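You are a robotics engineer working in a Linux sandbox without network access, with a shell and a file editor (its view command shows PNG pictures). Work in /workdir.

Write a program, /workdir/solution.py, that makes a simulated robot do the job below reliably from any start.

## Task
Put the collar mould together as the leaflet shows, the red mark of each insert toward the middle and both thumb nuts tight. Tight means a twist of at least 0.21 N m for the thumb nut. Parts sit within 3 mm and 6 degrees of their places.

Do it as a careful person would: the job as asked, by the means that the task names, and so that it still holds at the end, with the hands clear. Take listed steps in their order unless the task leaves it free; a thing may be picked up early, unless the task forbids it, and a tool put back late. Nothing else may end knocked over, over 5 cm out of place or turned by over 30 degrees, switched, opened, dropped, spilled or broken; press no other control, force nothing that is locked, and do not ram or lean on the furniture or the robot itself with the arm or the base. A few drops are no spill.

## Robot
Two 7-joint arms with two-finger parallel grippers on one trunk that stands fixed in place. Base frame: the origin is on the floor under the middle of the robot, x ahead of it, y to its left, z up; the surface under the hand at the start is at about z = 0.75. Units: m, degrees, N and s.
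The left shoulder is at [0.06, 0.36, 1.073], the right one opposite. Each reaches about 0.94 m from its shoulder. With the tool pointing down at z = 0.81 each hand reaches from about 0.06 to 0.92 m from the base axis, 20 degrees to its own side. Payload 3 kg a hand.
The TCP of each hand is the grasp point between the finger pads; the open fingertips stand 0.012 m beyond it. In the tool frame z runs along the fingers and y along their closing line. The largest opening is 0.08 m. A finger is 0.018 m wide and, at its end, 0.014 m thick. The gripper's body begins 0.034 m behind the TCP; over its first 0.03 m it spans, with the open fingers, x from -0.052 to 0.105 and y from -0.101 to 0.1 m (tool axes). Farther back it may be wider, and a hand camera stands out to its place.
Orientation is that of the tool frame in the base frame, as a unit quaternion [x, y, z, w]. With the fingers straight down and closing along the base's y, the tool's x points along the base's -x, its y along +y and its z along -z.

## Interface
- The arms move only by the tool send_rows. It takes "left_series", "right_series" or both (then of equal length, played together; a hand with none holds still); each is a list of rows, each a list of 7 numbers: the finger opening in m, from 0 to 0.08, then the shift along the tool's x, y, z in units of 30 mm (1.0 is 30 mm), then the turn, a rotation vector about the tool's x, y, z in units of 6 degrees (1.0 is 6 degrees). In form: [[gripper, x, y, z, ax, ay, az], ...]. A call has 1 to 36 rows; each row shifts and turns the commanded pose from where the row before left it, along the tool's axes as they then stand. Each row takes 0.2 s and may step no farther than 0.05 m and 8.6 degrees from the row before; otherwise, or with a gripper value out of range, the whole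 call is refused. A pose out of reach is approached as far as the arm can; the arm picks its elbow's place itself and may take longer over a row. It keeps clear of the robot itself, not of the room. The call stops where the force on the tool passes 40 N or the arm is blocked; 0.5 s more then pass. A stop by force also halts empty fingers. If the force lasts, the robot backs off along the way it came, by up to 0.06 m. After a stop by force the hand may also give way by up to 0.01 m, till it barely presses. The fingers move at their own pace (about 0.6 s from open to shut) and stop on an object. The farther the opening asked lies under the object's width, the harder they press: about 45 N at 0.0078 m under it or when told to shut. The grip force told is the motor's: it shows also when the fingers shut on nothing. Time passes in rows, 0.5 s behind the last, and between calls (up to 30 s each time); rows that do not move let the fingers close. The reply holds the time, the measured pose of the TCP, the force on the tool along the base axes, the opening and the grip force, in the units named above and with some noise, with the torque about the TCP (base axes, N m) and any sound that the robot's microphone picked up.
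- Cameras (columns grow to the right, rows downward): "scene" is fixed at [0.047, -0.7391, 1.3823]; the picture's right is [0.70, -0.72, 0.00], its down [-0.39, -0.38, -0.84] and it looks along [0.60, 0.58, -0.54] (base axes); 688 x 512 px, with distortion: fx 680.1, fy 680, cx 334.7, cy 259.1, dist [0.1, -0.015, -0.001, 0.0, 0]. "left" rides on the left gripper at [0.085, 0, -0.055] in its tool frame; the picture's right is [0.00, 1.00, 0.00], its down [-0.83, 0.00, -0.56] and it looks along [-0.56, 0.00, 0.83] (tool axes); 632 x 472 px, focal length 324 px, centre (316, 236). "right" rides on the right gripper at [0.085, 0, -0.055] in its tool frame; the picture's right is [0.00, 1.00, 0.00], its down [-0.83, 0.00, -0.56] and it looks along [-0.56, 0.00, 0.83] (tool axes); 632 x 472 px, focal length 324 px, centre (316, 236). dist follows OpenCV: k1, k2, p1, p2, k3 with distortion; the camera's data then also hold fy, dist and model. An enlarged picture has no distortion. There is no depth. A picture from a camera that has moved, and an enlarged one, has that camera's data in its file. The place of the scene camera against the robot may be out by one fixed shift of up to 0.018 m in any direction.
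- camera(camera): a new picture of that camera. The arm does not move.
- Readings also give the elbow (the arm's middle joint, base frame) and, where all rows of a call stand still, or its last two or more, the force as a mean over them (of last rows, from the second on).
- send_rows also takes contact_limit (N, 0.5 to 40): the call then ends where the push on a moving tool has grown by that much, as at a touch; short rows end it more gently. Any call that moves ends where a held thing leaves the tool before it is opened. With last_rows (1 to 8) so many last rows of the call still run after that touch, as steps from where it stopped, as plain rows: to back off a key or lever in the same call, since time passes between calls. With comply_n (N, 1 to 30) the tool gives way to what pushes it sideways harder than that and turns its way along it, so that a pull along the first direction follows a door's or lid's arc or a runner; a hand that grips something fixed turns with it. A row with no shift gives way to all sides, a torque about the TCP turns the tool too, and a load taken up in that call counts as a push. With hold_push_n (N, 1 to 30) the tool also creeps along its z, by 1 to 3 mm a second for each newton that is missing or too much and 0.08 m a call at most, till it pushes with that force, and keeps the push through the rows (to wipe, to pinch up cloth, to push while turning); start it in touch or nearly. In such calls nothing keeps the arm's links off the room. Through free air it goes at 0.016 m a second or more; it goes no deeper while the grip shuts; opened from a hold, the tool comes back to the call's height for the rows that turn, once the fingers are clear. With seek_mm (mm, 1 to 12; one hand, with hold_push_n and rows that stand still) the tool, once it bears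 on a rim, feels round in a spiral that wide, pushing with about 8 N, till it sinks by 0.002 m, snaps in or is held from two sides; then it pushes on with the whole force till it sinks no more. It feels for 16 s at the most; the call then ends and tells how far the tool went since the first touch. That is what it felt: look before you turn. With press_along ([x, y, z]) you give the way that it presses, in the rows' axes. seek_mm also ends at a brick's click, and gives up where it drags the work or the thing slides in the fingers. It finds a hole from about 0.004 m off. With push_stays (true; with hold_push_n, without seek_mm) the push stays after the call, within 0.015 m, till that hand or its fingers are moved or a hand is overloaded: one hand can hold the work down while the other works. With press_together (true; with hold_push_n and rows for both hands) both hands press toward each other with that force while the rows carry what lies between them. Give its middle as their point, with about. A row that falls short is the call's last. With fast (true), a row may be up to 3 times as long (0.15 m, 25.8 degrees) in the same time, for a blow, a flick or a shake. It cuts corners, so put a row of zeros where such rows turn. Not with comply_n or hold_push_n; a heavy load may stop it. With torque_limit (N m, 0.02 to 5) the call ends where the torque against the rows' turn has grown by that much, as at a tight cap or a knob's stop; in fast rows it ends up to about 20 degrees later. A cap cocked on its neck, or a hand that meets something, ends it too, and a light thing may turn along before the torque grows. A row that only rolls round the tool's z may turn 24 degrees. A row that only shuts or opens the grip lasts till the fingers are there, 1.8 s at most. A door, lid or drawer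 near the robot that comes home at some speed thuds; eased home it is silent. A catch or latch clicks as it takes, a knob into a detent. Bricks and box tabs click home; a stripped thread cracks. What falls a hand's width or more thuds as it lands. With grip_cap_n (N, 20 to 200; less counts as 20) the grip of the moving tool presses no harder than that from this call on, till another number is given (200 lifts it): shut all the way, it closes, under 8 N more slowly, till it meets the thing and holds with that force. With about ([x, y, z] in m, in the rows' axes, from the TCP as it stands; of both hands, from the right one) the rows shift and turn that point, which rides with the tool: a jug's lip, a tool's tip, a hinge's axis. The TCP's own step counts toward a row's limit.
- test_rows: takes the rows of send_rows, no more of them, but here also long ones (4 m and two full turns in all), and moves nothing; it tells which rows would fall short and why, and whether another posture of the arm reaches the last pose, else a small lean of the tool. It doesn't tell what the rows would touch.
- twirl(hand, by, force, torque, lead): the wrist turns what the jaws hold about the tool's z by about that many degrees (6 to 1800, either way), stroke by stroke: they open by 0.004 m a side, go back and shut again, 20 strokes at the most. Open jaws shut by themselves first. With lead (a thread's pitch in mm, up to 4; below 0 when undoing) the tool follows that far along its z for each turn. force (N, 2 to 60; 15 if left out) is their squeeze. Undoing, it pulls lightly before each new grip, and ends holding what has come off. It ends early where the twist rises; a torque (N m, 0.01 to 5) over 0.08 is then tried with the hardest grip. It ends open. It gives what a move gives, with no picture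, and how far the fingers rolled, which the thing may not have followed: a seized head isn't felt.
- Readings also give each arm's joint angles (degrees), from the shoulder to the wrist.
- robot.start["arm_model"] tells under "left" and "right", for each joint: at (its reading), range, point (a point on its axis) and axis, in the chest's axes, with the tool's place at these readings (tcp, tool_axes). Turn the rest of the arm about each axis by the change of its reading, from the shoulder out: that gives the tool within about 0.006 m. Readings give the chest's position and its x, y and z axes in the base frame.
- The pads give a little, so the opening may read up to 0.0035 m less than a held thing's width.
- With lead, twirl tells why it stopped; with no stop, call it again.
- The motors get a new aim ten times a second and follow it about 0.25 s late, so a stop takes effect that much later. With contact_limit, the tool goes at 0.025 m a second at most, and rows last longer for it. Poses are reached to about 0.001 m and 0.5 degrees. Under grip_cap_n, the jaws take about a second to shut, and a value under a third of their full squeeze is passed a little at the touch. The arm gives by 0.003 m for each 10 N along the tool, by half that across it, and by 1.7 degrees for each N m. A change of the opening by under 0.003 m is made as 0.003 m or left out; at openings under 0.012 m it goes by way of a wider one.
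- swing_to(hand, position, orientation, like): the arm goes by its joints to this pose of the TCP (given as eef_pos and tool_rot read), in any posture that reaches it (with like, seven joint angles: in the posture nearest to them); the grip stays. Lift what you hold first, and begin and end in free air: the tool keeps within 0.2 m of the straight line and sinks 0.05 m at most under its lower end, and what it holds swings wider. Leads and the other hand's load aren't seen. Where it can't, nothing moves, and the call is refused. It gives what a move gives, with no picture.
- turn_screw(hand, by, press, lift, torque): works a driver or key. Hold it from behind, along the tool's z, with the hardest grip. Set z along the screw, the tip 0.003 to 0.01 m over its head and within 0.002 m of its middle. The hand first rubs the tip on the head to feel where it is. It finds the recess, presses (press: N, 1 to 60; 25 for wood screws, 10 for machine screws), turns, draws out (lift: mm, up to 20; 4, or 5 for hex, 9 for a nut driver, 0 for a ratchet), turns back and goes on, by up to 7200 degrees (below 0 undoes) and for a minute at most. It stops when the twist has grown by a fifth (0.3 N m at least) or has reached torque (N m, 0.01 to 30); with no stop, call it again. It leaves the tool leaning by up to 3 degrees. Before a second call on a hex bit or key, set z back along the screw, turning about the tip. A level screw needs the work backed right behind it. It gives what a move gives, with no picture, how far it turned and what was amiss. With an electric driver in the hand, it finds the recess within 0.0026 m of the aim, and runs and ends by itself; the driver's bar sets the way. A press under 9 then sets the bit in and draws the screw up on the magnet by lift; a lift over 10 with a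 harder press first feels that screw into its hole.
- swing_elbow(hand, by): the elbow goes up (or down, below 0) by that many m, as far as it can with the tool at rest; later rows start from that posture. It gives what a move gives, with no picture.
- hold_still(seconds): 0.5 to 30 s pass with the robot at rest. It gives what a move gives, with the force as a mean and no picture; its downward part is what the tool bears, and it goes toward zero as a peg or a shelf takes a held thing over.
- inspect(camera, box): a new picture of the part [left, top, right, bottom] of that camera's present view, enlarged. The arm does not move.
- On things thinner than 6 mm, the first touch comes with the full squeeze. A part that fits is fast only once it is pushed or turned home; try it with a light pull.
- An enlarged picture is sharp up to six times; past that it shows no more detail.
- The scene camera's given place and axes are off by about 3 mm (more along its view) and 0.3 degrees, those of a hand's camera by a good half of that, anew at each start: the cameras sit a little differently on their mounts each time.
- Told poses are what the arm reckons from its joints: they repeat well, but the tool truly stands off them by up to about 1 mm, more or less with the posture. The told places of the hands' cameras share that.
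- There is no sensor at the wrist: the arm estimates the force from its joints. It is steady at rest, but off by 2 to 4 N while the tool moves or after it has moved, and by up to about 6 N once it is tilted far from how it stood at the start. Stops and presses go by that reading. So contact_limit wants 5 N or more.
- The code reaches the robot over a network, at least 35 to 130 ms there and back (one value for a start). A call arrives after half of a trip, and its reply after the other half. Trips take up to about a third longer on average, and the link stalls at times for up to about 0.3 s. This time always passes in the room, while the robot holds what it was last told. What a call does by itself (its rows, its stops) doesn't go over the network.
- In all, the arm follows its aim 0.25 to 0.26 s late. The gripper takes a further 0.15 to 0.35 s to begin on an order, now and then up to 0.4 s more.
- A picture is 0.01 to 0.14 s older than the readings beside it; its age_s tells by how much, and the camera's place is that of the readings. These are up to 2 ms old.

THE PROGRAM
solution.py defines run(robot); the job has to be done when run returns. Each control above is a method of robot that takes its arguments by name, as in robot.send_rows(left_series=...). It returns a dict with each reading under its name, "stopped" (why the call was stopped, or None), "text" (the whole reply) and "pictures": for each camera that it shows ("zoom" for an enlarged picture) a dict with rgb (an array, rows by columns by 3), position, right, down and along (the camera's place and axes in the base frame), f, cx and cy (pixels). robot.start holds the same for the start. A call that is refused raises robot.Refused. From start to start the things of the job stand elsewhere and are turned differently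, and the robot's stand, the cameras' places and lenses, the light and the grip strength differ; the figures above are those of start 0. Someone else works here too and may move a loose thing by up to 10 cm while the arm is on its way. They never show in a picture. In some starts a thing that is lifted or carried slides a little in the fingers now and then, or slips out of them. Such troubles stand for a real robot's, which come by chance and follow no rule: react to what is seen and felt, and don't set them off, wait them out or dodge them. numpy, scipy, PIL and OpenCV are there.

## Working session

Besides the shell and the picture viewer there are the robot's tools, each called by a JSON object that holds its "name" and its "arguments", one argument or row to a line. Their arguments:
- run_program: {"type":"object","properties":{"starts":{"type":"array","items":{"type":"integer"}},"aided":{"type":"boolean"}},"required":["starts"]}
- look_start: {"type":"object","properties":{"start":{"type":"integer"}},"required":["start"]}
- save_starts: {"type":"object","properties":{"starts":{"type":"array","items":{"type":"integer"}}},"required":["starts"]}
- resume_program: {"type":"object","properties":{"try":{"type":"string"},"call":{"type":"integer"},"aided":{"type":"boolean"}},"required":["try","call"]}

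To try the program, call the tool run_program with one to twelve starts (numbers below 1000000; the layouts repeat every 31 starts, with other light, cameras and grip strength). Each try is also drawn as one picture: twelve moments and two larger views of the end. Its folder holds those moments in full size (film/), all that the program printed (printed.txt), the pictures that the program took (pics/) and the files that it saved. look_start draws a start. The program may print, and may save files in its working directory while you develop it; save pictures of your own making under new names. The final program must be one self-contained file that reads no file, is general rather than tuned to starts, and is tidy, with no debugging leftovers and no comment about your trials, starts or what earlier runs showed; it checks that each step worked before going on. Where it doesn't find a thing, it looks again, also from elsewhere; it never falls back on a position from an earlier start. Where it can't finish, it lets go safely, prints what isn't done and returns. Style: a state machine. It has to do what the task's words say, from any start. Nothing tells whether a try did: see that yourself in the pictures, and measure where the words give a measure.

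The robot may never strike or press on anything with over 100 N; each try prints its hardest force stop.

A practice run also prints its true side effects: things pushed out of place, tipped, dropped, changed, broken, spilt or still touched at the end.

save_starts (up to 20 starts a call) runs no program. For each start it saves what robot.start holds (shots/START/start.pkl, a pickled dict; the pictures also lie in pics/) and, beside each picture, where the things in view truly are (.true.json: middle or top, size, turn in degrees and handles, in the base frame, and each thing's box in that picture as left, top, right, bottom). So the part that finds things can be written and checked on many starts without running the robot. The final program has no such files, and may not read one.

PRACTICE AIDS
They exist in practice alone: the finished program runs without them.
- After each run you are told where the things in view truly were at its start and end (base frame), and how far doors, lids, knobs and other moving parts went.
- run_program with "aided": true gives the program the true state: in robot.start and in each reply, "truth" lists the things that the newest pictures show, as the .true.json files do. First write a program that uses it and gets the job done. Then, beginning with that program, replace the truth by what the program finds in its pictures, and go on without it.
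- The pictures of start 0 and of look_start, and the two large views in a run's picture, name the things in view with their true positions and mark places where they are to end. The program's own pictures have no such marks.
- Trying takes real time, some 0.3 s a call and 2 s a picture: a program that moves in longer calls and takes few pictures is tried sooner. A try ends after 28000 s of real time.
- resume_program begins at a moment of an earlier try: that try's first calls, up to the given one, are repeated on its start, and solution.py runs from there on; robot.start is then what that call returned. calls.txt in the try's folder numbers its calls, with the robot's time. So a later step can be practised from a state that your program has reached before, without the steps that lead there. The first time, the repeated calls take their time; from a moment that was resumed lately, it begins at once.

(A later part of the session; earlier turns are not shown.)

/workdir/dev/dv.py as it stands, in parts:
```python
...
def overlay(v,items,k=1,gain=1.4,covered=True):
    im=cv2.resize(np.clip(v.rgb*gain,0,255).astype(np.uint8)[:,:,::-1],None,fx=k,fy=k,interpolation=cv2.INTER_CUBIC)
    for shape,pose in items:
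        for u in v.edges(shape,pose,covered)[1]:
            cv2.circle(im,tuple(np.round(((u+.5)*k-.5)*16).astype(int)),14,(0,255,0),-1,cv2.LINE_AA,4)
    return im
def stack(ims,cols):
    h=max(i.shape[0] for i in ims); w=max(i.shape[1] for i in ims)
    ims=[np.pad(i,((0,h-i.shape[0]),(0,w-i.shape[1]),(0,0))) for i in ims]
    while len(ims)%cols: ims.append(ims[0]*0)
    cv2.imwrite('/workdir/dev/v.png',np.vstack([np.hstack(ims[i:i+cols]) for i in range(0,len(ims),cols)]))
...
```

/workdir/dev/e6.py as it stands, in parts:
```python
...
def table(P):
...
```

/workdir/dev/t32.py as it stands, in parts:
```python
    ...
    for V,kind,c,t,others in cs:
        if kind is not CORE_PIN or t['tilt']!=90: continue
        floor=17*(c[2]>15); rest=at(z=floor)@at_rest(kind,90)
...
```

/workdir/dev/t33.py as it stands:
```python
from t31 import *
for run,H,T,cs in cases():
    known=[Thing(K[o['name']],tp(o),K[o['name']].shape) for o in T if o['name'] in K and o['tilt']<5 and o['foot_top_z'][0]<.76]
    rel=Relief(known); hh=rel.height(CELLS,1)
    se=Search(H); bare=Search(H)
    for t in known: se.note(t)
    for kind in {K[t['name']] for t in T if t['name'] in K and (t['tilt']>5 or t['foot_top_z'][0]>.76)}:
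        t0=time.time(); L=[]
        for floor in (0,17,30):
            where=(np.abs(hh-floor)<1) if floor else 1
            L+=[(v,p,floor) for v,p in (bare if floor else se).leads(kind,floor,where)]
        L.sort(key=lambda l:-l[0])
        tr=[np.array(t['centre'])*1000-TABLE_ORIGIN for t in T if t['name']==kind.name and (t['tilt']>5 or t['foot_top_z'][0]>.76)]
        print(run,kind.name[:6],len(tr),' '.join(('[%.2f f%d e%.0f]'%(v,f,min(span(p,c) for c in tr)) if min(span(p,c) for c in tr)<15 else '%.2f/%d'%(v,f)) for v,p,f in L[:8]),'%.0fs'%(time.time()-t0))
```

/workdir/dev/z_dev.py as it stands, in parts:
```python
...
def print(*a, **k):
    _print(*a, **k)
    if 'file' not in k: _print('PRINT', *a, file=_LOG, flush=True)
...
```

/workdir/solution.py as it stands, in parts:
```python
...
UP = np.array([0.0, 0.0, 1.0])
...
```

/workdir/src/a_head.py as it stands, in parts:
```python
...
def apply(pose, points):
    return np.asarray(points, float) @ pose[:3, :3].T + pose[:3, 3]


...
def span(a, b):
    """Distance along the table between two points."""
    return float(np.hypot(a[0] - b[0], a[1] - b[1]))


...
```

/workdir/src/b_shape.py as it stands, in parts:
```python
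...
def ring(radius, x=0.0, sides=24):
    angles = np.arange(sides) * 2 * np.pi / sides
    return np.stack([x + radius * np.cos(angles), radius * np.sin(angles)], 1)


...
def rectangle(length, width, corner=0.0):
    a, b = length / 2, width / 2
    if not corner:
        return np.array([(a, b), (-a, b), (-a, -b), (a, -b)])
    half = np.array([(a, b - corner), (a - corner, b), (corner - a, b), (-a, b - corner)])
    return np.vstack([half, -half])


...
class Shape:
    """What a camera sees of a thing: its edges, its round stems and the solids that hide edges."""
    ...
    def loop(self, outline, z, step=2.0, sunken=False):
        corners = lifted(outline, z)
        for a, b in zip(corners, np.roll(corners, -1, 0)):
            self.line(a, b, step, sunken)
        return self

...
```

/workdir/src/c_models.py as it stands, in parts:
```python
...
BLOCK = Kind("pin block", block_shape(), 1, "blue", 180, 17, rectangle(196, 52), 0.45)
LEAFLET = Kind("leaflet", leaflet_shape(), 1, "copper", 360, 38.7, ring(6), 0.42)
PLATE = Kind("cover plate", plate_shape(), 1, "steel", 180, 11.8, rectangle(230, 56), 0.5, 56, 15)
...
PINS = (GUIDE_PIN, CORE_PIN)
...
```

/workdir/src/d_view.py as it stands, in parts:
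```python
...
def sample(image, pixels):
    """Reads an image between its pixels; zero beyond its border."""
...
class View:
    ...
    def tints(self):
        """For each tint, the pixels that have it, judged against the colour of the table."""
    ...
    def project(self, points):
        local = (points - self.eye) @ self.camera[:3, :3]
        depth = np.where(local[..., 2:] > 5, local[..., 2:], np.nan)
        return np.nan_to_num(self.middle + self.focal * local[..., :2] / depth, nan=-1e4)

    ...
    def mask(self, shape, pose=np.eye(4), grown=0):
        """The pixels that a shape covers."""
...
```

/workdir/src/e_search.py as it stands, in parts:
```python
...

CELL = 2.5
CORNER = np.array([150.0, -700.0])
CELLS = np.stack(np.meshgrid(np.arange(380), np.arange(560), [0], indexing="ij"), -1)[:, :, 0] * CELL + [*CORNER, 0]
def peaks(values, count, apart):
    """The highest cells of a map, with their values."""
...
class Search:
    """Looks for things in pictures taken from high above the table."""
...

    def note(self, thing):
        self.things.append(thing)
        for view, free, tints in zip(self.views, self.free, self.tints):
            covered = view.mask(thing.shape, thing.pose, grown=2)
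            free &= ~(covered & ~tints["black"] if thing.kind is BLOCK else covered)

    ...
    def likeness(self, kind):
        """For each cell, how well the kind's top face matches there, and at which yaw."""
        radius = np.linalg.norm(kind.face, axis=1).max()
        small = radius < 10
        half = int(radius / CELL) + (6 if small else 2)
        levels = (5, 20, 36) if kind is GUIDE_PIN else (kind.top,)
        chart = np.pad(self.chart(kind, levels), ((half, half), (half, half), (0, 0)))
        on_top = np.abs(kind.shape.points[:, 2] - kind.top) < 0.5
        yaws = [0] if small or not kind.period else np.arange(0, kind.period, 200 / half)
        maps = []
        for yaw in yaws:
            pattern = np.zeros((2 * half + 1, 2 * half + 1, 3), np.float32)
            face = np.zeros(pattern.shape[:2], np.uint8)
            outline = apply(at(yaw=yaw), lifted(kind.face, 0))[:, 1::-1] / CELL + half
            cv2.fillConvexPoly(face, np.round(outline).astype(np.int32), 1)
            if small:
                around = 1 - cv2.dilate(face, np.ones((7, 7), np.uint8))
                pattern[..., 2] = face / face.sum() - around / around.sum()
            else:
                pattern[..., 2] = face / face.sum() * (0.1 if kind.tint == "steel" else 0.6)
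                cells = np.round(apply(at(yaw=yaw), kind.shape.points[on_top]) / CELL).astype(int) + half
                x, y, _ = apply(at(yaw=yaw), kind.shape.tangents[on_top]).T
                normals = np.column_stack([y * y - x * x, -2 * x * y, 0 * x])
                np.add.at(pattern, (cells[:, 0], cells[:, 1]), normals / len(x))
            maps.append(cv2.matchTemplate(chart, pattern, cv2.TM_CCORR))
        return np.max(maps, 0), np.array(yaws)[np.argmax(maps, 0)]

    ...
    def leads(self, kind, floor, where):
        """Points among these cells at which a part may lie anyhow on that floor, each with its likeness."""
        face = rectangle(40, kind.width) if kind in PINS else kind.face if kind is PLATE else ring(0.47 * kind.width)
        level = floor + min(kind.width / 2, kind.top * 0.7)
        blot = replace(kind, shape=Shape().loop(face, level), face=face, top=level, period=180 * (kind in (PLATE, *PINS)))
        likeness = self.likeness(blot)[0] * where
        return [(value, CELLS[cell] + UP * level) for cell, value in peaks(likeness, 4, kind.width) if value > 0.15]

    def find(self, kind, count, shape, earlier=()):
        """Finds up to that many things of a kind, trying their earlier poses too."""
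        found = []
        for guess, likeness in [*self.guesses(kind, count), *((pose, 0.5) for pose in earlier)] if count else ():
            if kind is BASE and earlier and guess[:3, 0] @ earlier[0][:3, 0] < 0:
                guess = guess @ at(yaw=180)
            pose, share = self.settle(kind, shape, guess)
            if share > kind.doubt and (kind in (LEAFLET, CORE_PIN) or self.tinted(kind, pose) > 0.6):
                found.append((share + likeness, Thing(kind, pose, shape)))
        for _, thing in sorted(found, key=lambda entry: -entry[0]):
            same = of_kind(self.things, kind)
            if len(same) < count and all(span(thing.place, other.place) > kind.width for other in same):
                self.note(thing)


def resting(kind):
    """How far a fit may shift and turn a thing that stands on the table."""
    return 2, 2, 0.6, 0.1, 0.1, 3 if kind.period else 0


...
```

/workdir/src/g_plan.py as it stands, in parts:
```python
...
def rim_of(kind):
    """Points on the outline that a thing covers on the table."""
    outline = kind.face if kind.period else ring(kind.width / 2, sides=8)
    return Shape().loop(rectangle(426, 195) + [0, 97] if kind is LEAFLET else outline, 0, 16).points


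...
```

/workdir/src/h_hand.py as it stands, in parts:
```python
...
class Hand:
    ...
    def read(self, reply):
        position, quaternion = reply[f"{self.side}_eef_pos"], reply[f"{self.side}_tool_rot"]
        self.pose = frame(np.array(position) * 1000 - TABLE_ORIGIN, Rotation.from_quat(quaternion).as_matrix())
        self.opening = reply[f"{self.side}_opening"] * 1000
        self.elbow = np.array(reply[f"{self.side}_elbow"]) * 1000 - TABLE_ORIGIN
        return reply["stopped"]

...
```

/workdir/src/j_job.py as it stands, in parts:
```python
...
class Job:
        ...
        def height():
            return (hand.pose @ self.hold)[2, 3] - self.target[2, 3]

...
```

```bash
cd /workdir && python - <<'EOF'
p='src/e_search.py'; s=open(p).read()
a=s.index("        face = rectangle(40, kind.width) if"); b=s.index("    def find(")
s=s[:a]+'''        level = floor + min(kind.width / 2, kind.top * 0.7)

        def matching(face, period):
            return self.likeness(replace(kind, shape=Shape().loop(face, level), face=face, top=level, period=period))[0]

        if kind in PINS:
            likeness = 1.5 * (matching(rectangle(38, kind.width - 2), 180) - matching(rectangle(110, kind.width - 2), 180))
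        else:
            likeness = matching(kind.face, 180) if kind is PLATE else matching(ring(0.47 * kind.width), 0)
        return [(value, CELLS[cell] + UP * level) for cell, value in peaks(likeness * where, 4, kind.width) if value > 0.2]

'''+s[b:]
open(p,'w').write(s)
p='dev/t33.py'; s=open(p).read()
s=s.replace("where=(np.abs(hh-floor)<1) if floor else 1","where=(np.abs(hh-floor)<1) if floor else ((CELLS[...,:2]>room[0]-50)&(CELLS[...,:2]<room[1]+50)).all(2)")
s=s.replace("    se=Search(H)","    P=np.vstack([apply(t.pose,rim_of(t.kind)) for t in known if t.kind is not LEAFLET]+[np.array(t['centre'])*1000 for t in T if t['name']!='leaflet'])[:,:2]; room=np.array([P.min(0),P.max(0)])\n    se=Search(H)")
s=s.replace("        t0=time.time(); L=[]","        if kind not in (*PINS,BUSH): continue\n        t0=time.time(); L=[]")
s+='''    if run in ('027_start9','027_start27'):
        ims+=[overlay(v,[(t.shape,t.pose) for t in known if t.kind is BLOCK]) for v in H[1::2]]
stack(ims,2)
'''
s=s.replace("for run,","ims=[]\nfor run,",1)
open(p,'w').write(s)
EOF
cd dev; python t33.py
```

```text
026_start3 core p 1 0.64/0 0.62/17 0.55/0 0.54/0 0.51/0 0.45/30 0.41/30 0.40/17 3s
026_start3 guide  2 [1.05 f0 e5] [0.98 f0 e5] 0.60/0 0.60/0 0.53/17 0.50/30 0.50/30 0.49/17 3s
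026_start12 core p 2 1.15/0 1.01/0 [0.80 f30 e6] 0.66/30 0.60/0 0.59/0 0.51/17 0.47/17 3s
026_start12 guide  2 [1.56 f0 e1] [1.31 f0 e1] 0.73/30 0.65/30 0.61/0 0.55/17 0.53/0 0.51/30 3s
026_start14 core p 2 0.69/0 0.67/0 0.65/30 0.64/0 0.58/17 [0.56 f0 e2] 0.52/30 0.46/17 3s
026_start14 guide  2 [1.19 f0 e2] [0.98 f0 e2] 0.70/0 0.68/30 0.51/30 0.47/17 0.46/0 0.45/17 3s
027_start2 sprue  1 [0.82 f0 e2] 0.44/17 0.43/17 1s
027_start2 core p 2 [0.56 f17 e1] 0.53/17 0.50/30 [0.46 f17 e2] 0.43/0 0.42/30 0.42/0 0.42/0 3s
027_start9 sprue  1 [0.56 f0 e4] 0.43/0 1s
027_start9 guide  1 [1.14 f0 e0] 0.57/17 0.49/30 0.49/30 0.48/17 0.47/0 0.46/17 0.46/17 3s
027_start9 core p 2 0.79/0 [0.71 f17 e2] 0.47/17 0.45/0 0.44/0 0.44/30 0.44/0 0.41/17 3s
027_start20 core p 1 [0.68 f17 e0] 0.64/17 0.52/0 0.51/0 0.48/17 0.45/0 0.44/0 0.43/30 3s
027_start27 sprue  1 [0.95 f0 e2] 0.43/0 1s
027_start27 core p 1 0.53/30 0.49/30 0.46/0 0.44/0 0.44/30 [0.42 f0 e1] 0.40/0 0.38/17 3s
```

View /workdir/dev/v.png

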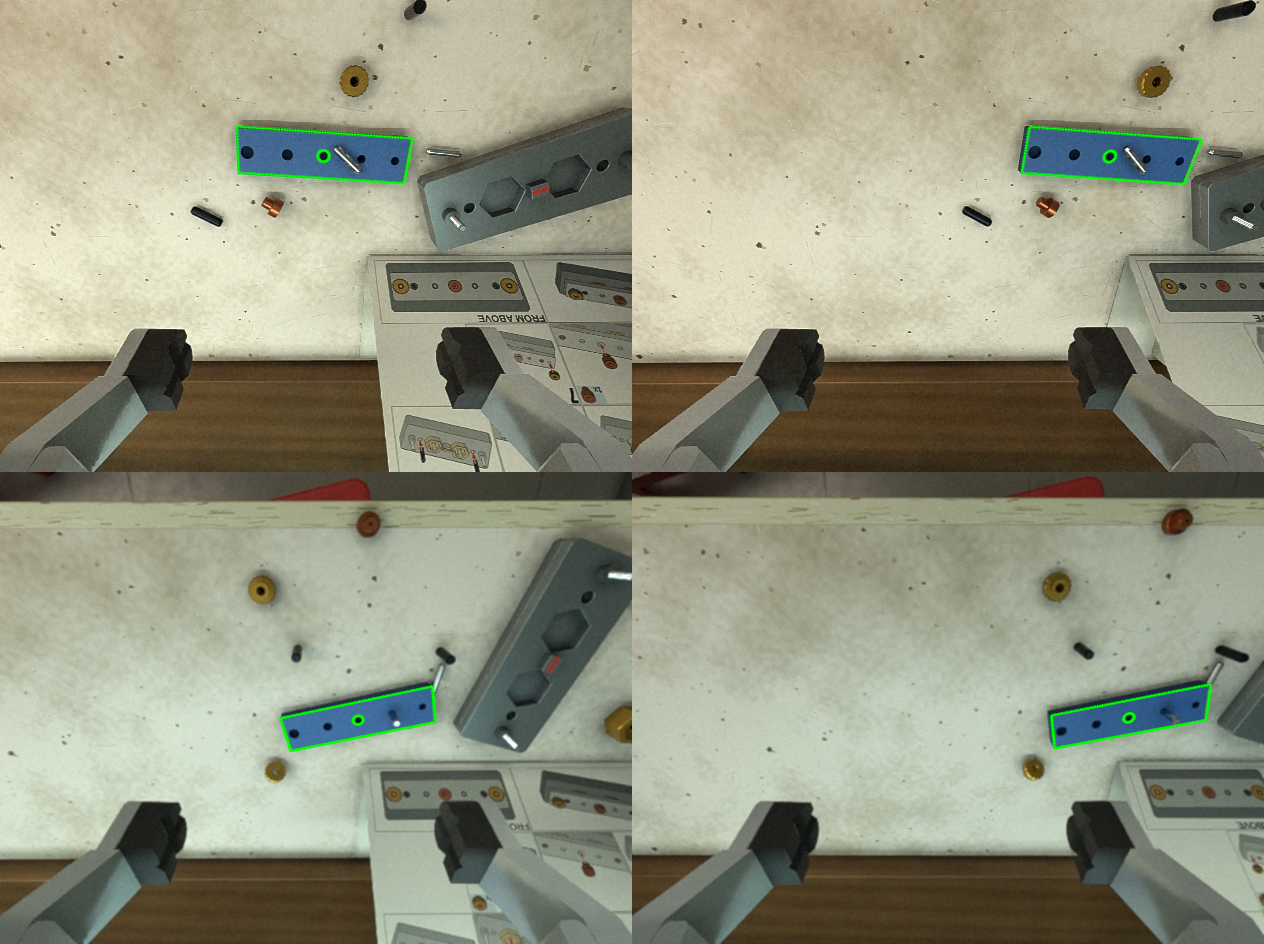

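```bash
cd /workdir && python - <<'EOF'
p='src/e_search.py'; s=open(p).read()
a=s.index("CELL = 2.5"); b=s.index("    def note(")
s=s[:a]+'''def cells_between(low, high, size):
    xs, ys = (np.arange(a, b, size) for a, b in zip(low, high))
    return np.stack(np.meshgrid(xs, ys, [0.0], indexing="ij"), -1)[:, :, 0]


CELL = 2.5
CORNER = np.array([150.0, -700.0])
CELLS = cells_between(CORNER, (1100, 700), CELL)


class Search:
    """Looks for things, cell by cell, in pictures taken from high above the table."""

    def __init__(self, views, cells=CELLS):
        self.views, self.cells = views, cells
        self.cell = span(cells[0, 0], cells[0, 1])
        self.tints = [view.tints() for view in views]
        self.free = [~view.mask(view.cover, grown=5) for view in views]
        self.things = []

    def peaks(self, values, count, apart):
        """The highest cells of a map, with their values."""
        values = values.copy()
        for _ in range(count):
            cell = np.unravel_index(values.argmax(), values.shape)
            yield cell, values[cell]
            values[np.linalg.norm(self.cells - self.cells[cell], axis=2) < max(20, apart)] = 0

'''+s[b:]
a=s.index("    def note("); b=s.index("def resting(")
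m=s[a:b].replace("CELLS","self.cells").replace("CELL","self.cell").replace("in peaks(","in self.peaks(")
m=m.replace('''            layers = sample(np.dstack([view.rgb, tints[kind.tint]]).astype(np.float32), view.project(self.cells + UP * z))
            valid = sample(free.astype(np.float32), view.project(self.cells + UP * z)) > 0.9
''','''            pixels = view.project(self.cells + UP * z)
            layers = sample(np.dstack([view.rgb, tints[kind.tint]]).astype(np.float32), pixels)
            valid = sample(free.astype(np.float32), pixels) > 0.9
''')
m=m.replace("Shape().loop(face, level)","Shape().loop(face, level, 1)").replace("np.arange(0, kind.period, 200 / half)","np.arange(0, kind.period, 500 / (half * self.cell))")
m=m.replace('''1.5 * (matching(rectangle(38, kind.width - 2), 180) - matching(rectangle(110, kind.width - 2), 180))''','''1.5 * (matching(rectangle(38, kind.width - W), 180) - matching(rectangle(100, kind.width - W), 180))''')
s=s[:a]+m+s[b:]
open(p,'w').write(s)
p='dev/t33.py'; s=open(p).read()
s=s.replace("    se=Search(H); bare=Search(H)","    C=cells_between(room[0]-50,room[1]+50,1.25); hh=rel.height(C,1); se=Search(H,C); bare=Search(H,C)").replace("((CELLS[...,:2]>room[0]-50)&(CELLS[...,:2]<room[1]+50)).all(2)","1")
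s=s.replace("        L.sort","        gp=[np.array(t['centre'])*1000 for t in T if t['name']!=kind.name and t['tilt']>5]; L=[l for l in L if all(span(l[1],g)>22 for g in gp)]\n        L.sort")
s=s.replace("ims=[]","ims=[]; import dv; dv.W=float(sys.argv[1])").replace("not in (*PINS,BUSH)","is not CORE_PIN")
open(p,'w').write(s)
EOF
cd dev; python t33.py 2 & python t33.py 5 > o1.txt; wait; cat o1.txt
```

```text
026_start3 core p 1 0.46/17 [0.46 f0 e1] 0.37/30 0.35/30 0.34/30 0.32/17 0.29/30 0.25/17 3s
026_start12 core p 2 0.59/0 0.49/0 0.40/30 0.38/17 0.29/17 0.29/30 0.29/30 0.27/17 3s
026_start14 core p 2 [0.49 f0 e4] 0.46/30 0.44/0 0.36/17 0.35/30 0.34/17 0.31/30 0.30/17 3s
027_start2 core p 2 [0.63 f17 e3] [0.53 f17 e2] 0.40/30 0.36/17 0.32/17 0.31/30 0.30/0 0.28/30 3s
027_start9 core p 2 [0.53 f17 e4] 0.45/17 0.38/30 0.35/17 0.34/17 0.33/30 0.32/0 0.31/0 3s
027_start20 core p 1 [0.49 f17 e1] 0.43/17 0.38/0 0.35/30 0.34/0 0.33/17 0.33/0 0.32/0 3s
027_start27 core p 1 0.45/30 0.44/30 0.41/0 [0.37 f0 e5] 0.37/0 0.31/30 0.29/30 0.24/17 3s
026_start3 core p 1 [0.61 f0 e1] 0.56/17 0.49/0 0.41/30 0.40/30 0.40/30 0.37/17 0.35/30 3s
026_start12 core p 2 0.57/0 [0.52 f0 e3] 0.52/30 0.46/17 0.39/30 0.37/17 0.34/17 0.31/30 3s
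026_start14 core p 2 [0.56 f0 e1] 0.44/30 0.38/17 0.38/30 0.37/0 0.36/30 0.35/17 0.35/17 3s
027_start2 core p 2 [0.72 f17 e3] [0.63 f17 e3] 0.40/17 0.38/30 0.37/0 0.36/0 0.36/30 0.36/17 3s
027_start9 core p 2 [0.68 f17 e4] 0.46/17 [0.46 f0 e0] 0.42/17 0.36/17 0.35/30 0.34/30 0.33/30 3s
027_start20 core p 1 0.61/17 [0.59 f17 e2] 0.48/0 0.48/0 0.41/0 0.40/0 0.38/17 0.36/30 3s
027_start27 core p 1 0.53/30 0.47/30 [0.45 f0 e1] 0.40/0 0.38/30 0.37/30 0.29/17 0.28/17 3s
```

```bash
cd /workdir && sed -i 's/kind.width - W)/kind.width - 5)/g' src/e_search.py && python - <<'EOF'
import re,glob,collections
D=collections.defaultdict(list)
for f in glob.glob('runs/01[6-9]*/log.txt')+glob.glob('runs/02[0-7]*/log.txt'):
    st=None;kind=None
    for l in open(f):
        if re.match('[A-Z]+ t=',l): st=l.split()[0]
        m=re.match(r'  leg (\w+ \w+)',l)
        if m: kind=m.group(1)
        m=re.match(r'    fit v(\[.*?\]) n(\d+) .*share ([\d.]+)',l)
        if m and st in('APPROACH','CHECK','AIM','NOTE') and kind: D[st,kind,'big' if int(m.group(2))>750 else 'part', m.group(1).count(',')].append(float(m.group(3)))
for k in sorted(D): v=sorted(D[k]); print(k,len(v),v[:4],v[len(v)//2])
EOF
```

```text
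('AIM', 'cavity insert', 'big', 0) 8 [0.8, 0.81, 0.81, 0.84] 0.88
('AIM', 'cavity insert', 'part', 0) 8 [0.89, 0.89, 0.89, 0.91] 0.91
('AIM', 'cavity insert', 'part', 1) 19 [0.38, 0.9, 0.9, 0.9] 0.93
('AIM', 'core pin', 'big', 0) 16 [0.81, 0.84, 0.84, 0.85] 0.88
('AIM', 'core pin', 'part', 1) 65 [0.55, 0.57, 0.59, 0.6] 0.68
('AIM', 'cover plate', 'big', 0) 31 [0.13, 0.18, 0.21, 0.25] 0.8
('AIM', 'cover plate', 'part', 1) 49 [0.33, 0.33, 0.36, 0.4] 0.96
('AIM', 'guide pin', 'big', 0) 16 [0.65, 0.66, 0.67, 0.68] 0.81
('AIM', 'guide pin', 'part', 1) 16 [0.71, 0.74, 0.74, 0.76] 0.79
('AIM', 'sprue bush', 'big', 0) 3 [0.75, 0.77, 0.79] 0.77
('AIM', 'sprue bush', 'part', 1) 6 [0.84, 0.86, 0.87, 0.94] 0.94
('AIM', 'thumb nut', 'big', 0) 6 [0.59, 0.65, 0.77, 0.78] 0.78
('AIM', 'thumb nut', 'part', 1) 6 [0.8, 0.81, 0.81, 0.85] 0.85
('APPROACH', 'cavity insert', 'part', 1) 20 [0.05, 0.13, 0.88, 0.89] 0.92
('APPROACH', 'core pin', 'part', 1) 16 [0.74, 0.78, 0.79, 0.8] 0.84
('APPROACH', 'cover plate', 'part', 1) 16 [0.96, 0.98, 0.98, 0.99] 0.99
('APPROACH', 'guide pin', 'part', 1) 16 [0.92, 0.92, 0.93, 0.93] 0.95
('APPROACH', 'mould base', 'part', 1) 8 [0.83, 0.94, 0.95, 0.95] 0.95
('APPROACH', 'sprue bush', 'part', 1) 4 [0.9, 0.92, 0.96, 0.97] 0.96
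('APPROACH', 'thumb nut', 'part', 1) 13 [0.76, 0.78, 0.8, 0.8] 0.8
('CHECK', 'cavity insert', 'big', 0) 8 [0.83, 0.83, 0.87, 0.89] 0.89
('CHECK', 'cavity insert', 'part', 0) 8 [0.87, 0.88, 0.9, 0.9] 0.9
('CHECK', 'cavity insert', 'part', 1) 16 [0.87, 0.87, 0.87, 0.87] 0.94
('CHECK', 'core pin', 'big', 0) 16 [0.79, 0.82, 0.82, 0.83] 0.86
('CHECK', 'core pin', 'part', 1) 16 [0.73, 0.75, 0.75, 0.75] 0.77
('CHECK', 'cover plate', 'big', 0) 4 [0.7, 0.74, 0.75, 0.76] 0.75
('CHECK', 'cover plate', 'part', 1) 4 [0.92, 0.94, 0.95, 0.98] 0.95
('CHECK', 'guide pin', 'big', 0) 16 [0.68, 0.75, 0.75, 0.75] 0.83
('CHECK', 'guide pin', 'part', 1) 16 [0.78, 0.81, 0.82, 0.82] 0.84
('CHECK', 'sprue bush', 'big', 0) 3 [0.75, 0.79, 0.79] 0.79
('CHECK', 'sprue bush', 'part', 1) 3 [0.93, 0.94, 0.95] 0.94
('CHECK', 'thumb nut', 'big', 0) 6 [0.55, 0.66, 0.69, 0.74] 0.74
('CHECK', 'thumb nut', 'part', 1) 6 [0.8, 0.82, 0.83, 0.85] 0.85
```

```bash
cd /workdir && cat build.sh && wc -l src/*.py && cat src/a_head.py src/b_shape.py src/c_models.py
```

```text
#!/bin/bash
cd /workdir; cat src/[a-z]_*.py > solution.py
[ "$1" = final ] || cat dev/z_dev.py >> solution.py
python -m py_compile solution.py && python -m pyflakes solution.py 2>/dev/null | head
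   72 src/a_head.py
  111 src/b_shape.py
  176 src/c_models.py
  199 src/d_view.py
  173 src/e_search.py
   81 src/f_room.py
  233 src/g_plan.py
  130 src/h_hand.py
  386 src/j_job.py
 1561 total
"""Puts the collar mould together with two arms, guided by the hand cameras.

Lengths are in millimetres and angles in degrees. The world frame is the robot's base
frame with z = 0 on the table. A pose is a 4 x 4 matrix.
"""
import itertools
from dataclasses import dataclass, replace
from functools import lru_cache

import cv2
import numpy as np
from scipy.spatial import ConvexHull
from scipy.spatial.transform import Rotation

TABLE_ORIGIN = np.array([0.0, 0.0, 750.0])
UP = np.array([0.0, 0.0, 1.0])


# ---------------------------------------------------------------- poses

def turn(vector):
    """Rotation matrix of a rotation vector given in degrees."""
    return Rotation.from_rotvec(np.radians(vector)).as_matrix()


def turn_vector(matrix):
    return np.degrees(Rotation.from_matrix(matrix).as_rotvec())


def frame(position, rotation=np.eye(3)):
    result = np.eye(4)
    result[:3, :3], result[:3, 3] = rotation, position
    return result


def at(x=0.0, y=0.0, z=0.0, yaw=0.0):
    c, s = np.cos(np.radians(yaw)), np.sin(np.radians(yaw))
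    return np.array([[c, -s, 0, x], [s, c, 0, y], [0, 0, 1, z], [0, 0, 0, 1.0]])


def apply(pose, points):
    return np.asarray(points, float) @ pose[:3, :3].T + pose[:3, 3]


def inverse(pose):
    return frame(-pose[:3, :3].T @ pose[:3, 3], pose[:3, :3].T)


def yaw_of(pose):
    return np.degrees(np.arctan2(-pose[0, 1], pose[1, 1]))


def tilt_of(pose):
    return np.degrees(np.arccos(np.clip(pose[2, 2], -1, 1)))


def wrap(angle, period=360.0):
    return (angle + period / 2) % period - period / 2


def heading(angle):
    return np.array([np.cos(np.radians(angle)), np.sin(np.radians(angle)), 0.0])


def span(a, b):
    """Distance along the table between two points."""
    return float(np.hypot(a[0] - b[0], a[1] - b[1]))


def unit(vectors):
    return vectors / (np.linalg.norm(vectors, axis=-1, keepdims=True) + 1e-9)


# ---------------------------------------------------------------- shapes

def ring(radius, x=0.0, sides=24):
    angles = np.arange(sides) * 2 * np.pi / sides
    return np.stack([x + radius * np.cos(angles), radius * np.sin(angles)], 1)


def hexagon(across_flats, x=0.0):
    return ring(across_flats / np.sqrt(3), x, 6)


def rectangle(length, width, corner=0.0):
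    a, b = length / 2, width / 2
    if not corner:
        return np.array([(a, b), (-a, b), (-a, -b), (a, -b)])
    half = np.array([(a, b - corner), (a - corner, b), (corner - a, b), (-a, b - corner)])
    return np.vstack([half, -half])


def lifted(outline, z):
    return np.column_stack([outline, np.full(len(outline), float(z))])


class Shape:
    """What a camera sees of a thing: its edges, its round stems and the solids that hide edges."""

    def __init__(self):
        self.points = np.zeros((0, 3))
        self.tangents = np.zeros((0, 3))
        self.sunken = np.zeros(0, bool)
        self.stems = []
        self.solids = []

    def _edges(self, points, tangents, sunken=False):
        self.points = np.vstack([self.points, points])
        self.tangents = np.vstack([self.tangents, np.broadcast_to(tangents, points.shape)])
        self.sunken = np.append(self.sunken, np.full(len(points), sunken))
        return self

    def line(self, a, b, step=2.0, sunken=False):
        a, b = np.array(a, float), np.array(b, float)
        count = max(1, int(round(np.linalg.norm(b - a) / step)))
        share = (np.arange(count)[:, None] + 0.5) / count
        return self._edges(a + share * (b - a), unit(b - a), sunken)

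    def loop(self, outline, z, step=2.0, sunken=False):
        corners = lifted(outline, z)
        for a, b in zip(corners, np.roll(corners, -1, 0)):
            self.line(a, b, step, sunken)
        return self

    def circle(self, diameter, z, x=0.0, count=24, sunken=False):
        rim = ring(1.0, 0.0, count)
        points = lifted(rim * diameter / 2 + [x, 0], z)
        return self._edges(points, lifted(rim[:, ::-1] * [-1, 1], 0), sunken)

    def solid(self, corners):
        corners = np.array(corners, float)
        planes = np.unique(np.round(ConvexHull(corners).equations, 6), axis=0)
        self.solids.append((corners, planes))
        return self

    def prism(self, outline, bottom, top):
        return self.solid(np.vstack([lifted(outline, bottom), lifted(outline, top)]))

    def stem(self, diameter, bottom, top, x=0.0):
        self.stems.append((np.array([x, 0, bottom], float), np.array([x, 0, top], float), diameter / 2))
        return self.prism(ring(diameter / 2, x, 16), bottom, top)

    def add(self, other, pose, edges=True):
        if edges:
            self.points = np.vstack([self.points, apply(pose, other.points)])
            self.tangents = np.vstack([self.tangents, other.tangents @ pose[:3, :3].T])
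            self.sunken = np.append(self.sunken, other.sunken)
            self.stems += [(apply(pose, a), apply(pose, b), r) for a, b, r in other.stems]
        self.solids += [(apply(pose, corners), planes @ inverse(pose)) for corners, planes in other.solids]
        return self

    def hides(self, points, eye, grown):
        """Which points lie behind or within the solids, seen from the eye."""
        hidden = np.zeros(len(points), bool)
        for _, planes in self.solids:
            start = points @ planes[:, :3].T + planes[:, 3] - grown
            end = planes[:, :3] @ eye + planes[:, 3] - grown
            crossing = start / np.where(np.abs(start - end) < 1e-9, 1e-9, start - end)
            enters = np.where(start > 0, np.where(end > 0, 2.0, crossing), 0.0).max(1)
            leaves = np.where((start <= 0) & (end > 0), crossing, 1.0).min(1)
            hidden |= enters < leaves
        return hidden

    def seen_from(self, eye):
        """Edge points and tangents that the eye, given in the shape's frame, can see."""
        points, tangents, sunken = [self.points], [self.tangents], [self.sunken]
        for a, b, radius in self.stems:
            axis = unit(b - a)
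            toward = (eye - a) - axis * ((eye - a) @ axis)
            near = min(1.0, radius / (np.linalg.norm(toward) + 1e-9))
            count = max(3, int(np.linalg.norm(b - a) / 1.5))
            share = (np.arange(count)[:, None] + 0.5) / count
            for side in (-1, 1) if near < 1 else ():
                out = near * unit(toward) + side * np.sqrt(1 - near ** 2) * np.cross(axis, unit(toward))
                points.append(a + share * (b - a) + radius * out)
                tangents.append(np.tile(axis, (count, 1)))
                sunken.append(np.zeros(count, bool))
        points, tangents, sunken = np.vstack(points), np.vstack(tangents), np.concatenate(sunken)
        visible = (sunken & (unit(eye - points)[:, 2] > 0.3)) | ~self.hides(points, eye, -0.4)
        return points[visible], tangents[visible]

    def corners(self):
        return np.vstack([corners for corners, _ in self.solids])


# ---------------------------------------------------------------- the parts

def fingers(opening):
    """Both fingers in the tool's frame, with the edges of their pads."""
    shape = Shape()
    for side in (-1, 1):
        def point(x, y, z):
            return x, side * (opening / 2 + y), z
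        shape.line(point(9, 1, 9.5), point(9, 13, 9.5), 0.7)
        shape.line(point(9, 9.25, 8.5), point(9, 9.25, -4.5), 1).line(point(9, 14.1, 8.5), point(9, 14.1, -4.5), 1)
        shape.line(point(9, 1, -5.3), point(9, 8, -5.3), 1).line(point(-9, 1, -5.3), point(-9, 5, -5.3), 1)
        shape.line(point(-9, 0, 0), point(-9, 0, -5), 1)
        shape.solid([point(x, y, z) for x in (-9, 9) for y in (0, 14.1) for z in (-5.3, 9.5)])
        shape.solid([point(x, y, -5.3) for x in (-9, 9) for y in (7, 16)]
                    + [point(x, y, -40) for x in (-13, 13) for y in (18, 36)])
    return shape


POCKET, GUIDE_HOLE, STUD = 36.3, 74.2, 98.3
CORE_HOLES = (-84.5, -45.0)
LEAFLET_SLOPE = 55.5
PRINTED_BUSH = (102.0, 26.6)


def base_shape():
    outline = rectangle(240, 96, 5)
    shape = Shape().loop(outline, 30, 3).prism(outline, 0, 30)
    for side in (-1, 1):
        shape.loop(hexagon(45.6, side * POCKET), 30).circle(13, 30, side * GUIDE_HOLE)
        shape.stem(18, 30, 42, side * STUD).stem(7.9, 42, 69, side * STUD).circle(18, 42, side * STUD, 16)
        shape.line((-9, side * 2.4, 42), (9, side * 2.4, 42), 1.2)
    return shape.loop(rectangle(19, 16), 42).prism(rectangle(19, 16), 30, 42)


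def insert_shape():
    shape = Shape().loop(hexagon(43.4), 25.5, 1.5).loop(hexagon(43.8), 0.3, 1.5).loop(hexagon(30.6), 25.5, 1.5)
    for corner in hexagon(43.9):
        shape.line((*corner, 2), (*corner, 24))
    return shape.circle(9.5, 18.4, sunken=True).circle(9.5, 0.2).prism(hexagon(43.6), 0.2, 25.4)


def pin_shape(diameter, tip):
    shape = Shape().circle(tip, 41).circle(diameter, 38).circle(diameter, 3).circle(tip, 0.3).stem(diameter, 3, 38)
    levels = ((tip, 0), (diameter, 3), (diameter, 38), (tip, 41))
    return shape.solid(np.vstack([lifted(ring(width / 2, sides=8), z) for width, z in levels]))


def plate_shape():
    outline = rectangle(230, 55.6, 4)
    shape = Shape().loop(outline, 11.8, 3).circle(15.1, 11.8).prism(outline, 0, 11.6)
    for side in (-1, 1):
        shape.circle(10.9, 11.8, side * POCKET).circle(13.6, 11.8, side * GUIDE_HOLE).circle(10, 11.8, side * STUD)
    return shape


def bush_shape():
    shape = Shape().circle(23, 22.8, count=48).circle(24, 12, count=48).circle(10.9, 22.8).circle(13.8, 1.2)
    return shape.circle(12, 0.2).stem(24, 12, 22.4).stem(13.8, 0.4, 12)


def nut_shape():
    shape = Shape().circle(30, 17.7, count=48).circle(30.4, 8.2, count=48).circle(8.4, 17.9, count=32, sunken=True)
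    return shape.circle(17, 0.2, count=32).circle(8.4, 0.2).stem(30.5, 8.4, 17.3).stem(17, 0.2, 8.4)


def block_shape():
    shape = Shape().loop(rectangle(196, 52), 17, 3).prism(rectangle(196, 52), 0, 17)
    return shape.circle(13, 17)


def leaflet_shape():
    """The sloping sheet with its boldest print. Its foot runs along x, and it leans toward y."""
    sheet = Shape()
    sheet.add(Shape().loop(rectangle(172, 67, 3), 0, 5).loop(rectangle(164, 38), 0, 5), at(102, 47))
    sheet.add(Shape().circle(20, 0, -70.5, 12).circle(17, 0, 0, 12).circle(20, 0, 70.5, 12), at(102, 47))
    for a, b in (((-175, 52), (-175, 38)), ((-175, 38), (-48, 14)), ((-48, 14), (-31, 42))):
        sheet.line((*a, 0), (*b, 0), 4)
    shape = Shape().add(sheet, frame([0, 0, 0], turn([LEAFLET_SLOPE, 0, 0])))
    return shape.solid([(x, y, z) for x in (-213, 213) for y, z in ((0, 0), (195, 0), (195, 267), (183, 267))])


@dataclass(frozen=True, eq=False)
class Kind:
    name: str
    shape: Shape
    count: int
    tint: str
    period: float           # turn after which its outline repeats; 0 for a round thing
    top: float              # height of the face by which it is recognised
    face: np.ndarray        # outline of that face
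    doubt: float            # share of its edges that has to be found
    width: float = 0.0      # between the fingers
    hold: float = 0.0       # height of the grasp point above its foot
    sunk: float = 0.0       # length of its foot that the fingers have to leave free
    tilts: tuple = (0,)     # at which it can come to rest

    @property
    def middle(self):
        return UP * self.shape.points[:, 2].max() / 2


BASE = Kind("mould base", base_shape(), 1, "steel", 180, 30, rectangle(240, 96, 5), 0.35, 18, 44)
BLOCK = Kind("pin block", block_shape(), 1, "blue", 180, 17, rectangle(196, 52), 0.45)
LEAFLET = Kind("leaflet", leaflet_shape(), 1, "copper", 360, 38.7, ring(6), 0.42)
PLATE = Kind("cover plate", plate_shape(), 1, "steel", 180, 11.8, rectangle(230, 56), 0.5, 56, 15)
INSERT = Kind("cavity insert", insert_shape(), 2, "brass", 60, 25.5, hexagon(43), 0.35, 44, 28, 4, (0, 90, 180))
NUT = Kind("thumb nut", nut_shape(), 2, "brass", 0, 17.8, ring(14), 0.3, 30.5, 19, 7, (0, 48, 90, 180))
BUSH = Kind("sprue bush", bush_shape(), 1, "copper", 0, 22.8, ring(11), 0.3, 24, 26, 12, (0, 67, 90, 180))
GUIDE_PIN = Kind("guide pin", pin_shape(11.95, 8.6), 2, "black", 0, 38, ring(4), 0.2, 12, 37, 16, (0, 90))
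CORE_PIN = Kind("core pin", pin_shape(9.05, 5.7), 2, "steel", 0, 38, ring(4), 0.16, 9, 40, 18, (0, 90))
KINDS = (BASE, BLOCK, LEAFLET, PLATE, INSERT, NUT, BUSH, GUIDE_PIN, CORE_PIN)
PINS = (GUIDE_PIN, CORE_PIN)


def grounded(kind, rotation):
    """The pose of a part that is turned like this and rests on the table, its middle over the origin."""
    x, y, _ = rotation @ kind.middle
    return frame([-x, -y, -(kind.shape.corners() @ rotation[2]).min()], rotation)


@lru_cache(None)
def at_rest(kind, tilt):
    return grounded(kind, turn([0, tilt, 0]) @ turn(UP * 30 * (kind is INSERT and tilt == 90)))


@dataclass(eq=False)
class Thing:
    kind: Kind
    pose: np.ndarray
    shape: Shape

    @property
    def place(self):
        return self.pose[:3, 3]

    @property
    def middle(self):
        return apply(self.pose, self.kind.middle)

    @property
    def toppled(self):
        return tilt_of(self.pose) > 25


@dataclass(eq=False)
class Seat:
    """A part's place in the mould."""
    kind: Kind
    offset: np.ndarray      # in the base's frame
    entry: float            # height of the part's foot at which it meets the mould
    host: object = None     # the seat of the part that has the hole for it
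    filled: bool = False


def leaflet_steps():
    inserts = [Seat(INSERT, at(side * POCKET, 0, 16, 90 + side * 90), 30) for side in (-1, 1)]
    plate = Seat(PLATE, at(0, 0, 42), 70)
    return (inserts + [Seat(CORE_PIN, insert.offset, 35, insert) for insert in inserts]
            + [Seat(GUIDE_PIN, at(side * GUIDE_HOLE, 0, 16), 30) for side in (-1, 1)]
            + [plate, Seat(BUSH, at(0, 0, 42), 54, plate)]
            + [Seat(NUT, at(side * STUD, 0, 63), 70) for side in (-1, 1)])


def of_kind(things, kind):
    return [thing for thing in things if thing.kind is kind]


def among(shape, pose, others):
    """A shape at this pose, with the things around it that may hide its edges."""
    result = Shape().add(shape, np.eye(4))
    for other in others:
        if span(other.place, pose[:3, 3]) < 260:
            result.add(other.shape, inverse(pose) @ other.pose, edges=False)
    return result
```

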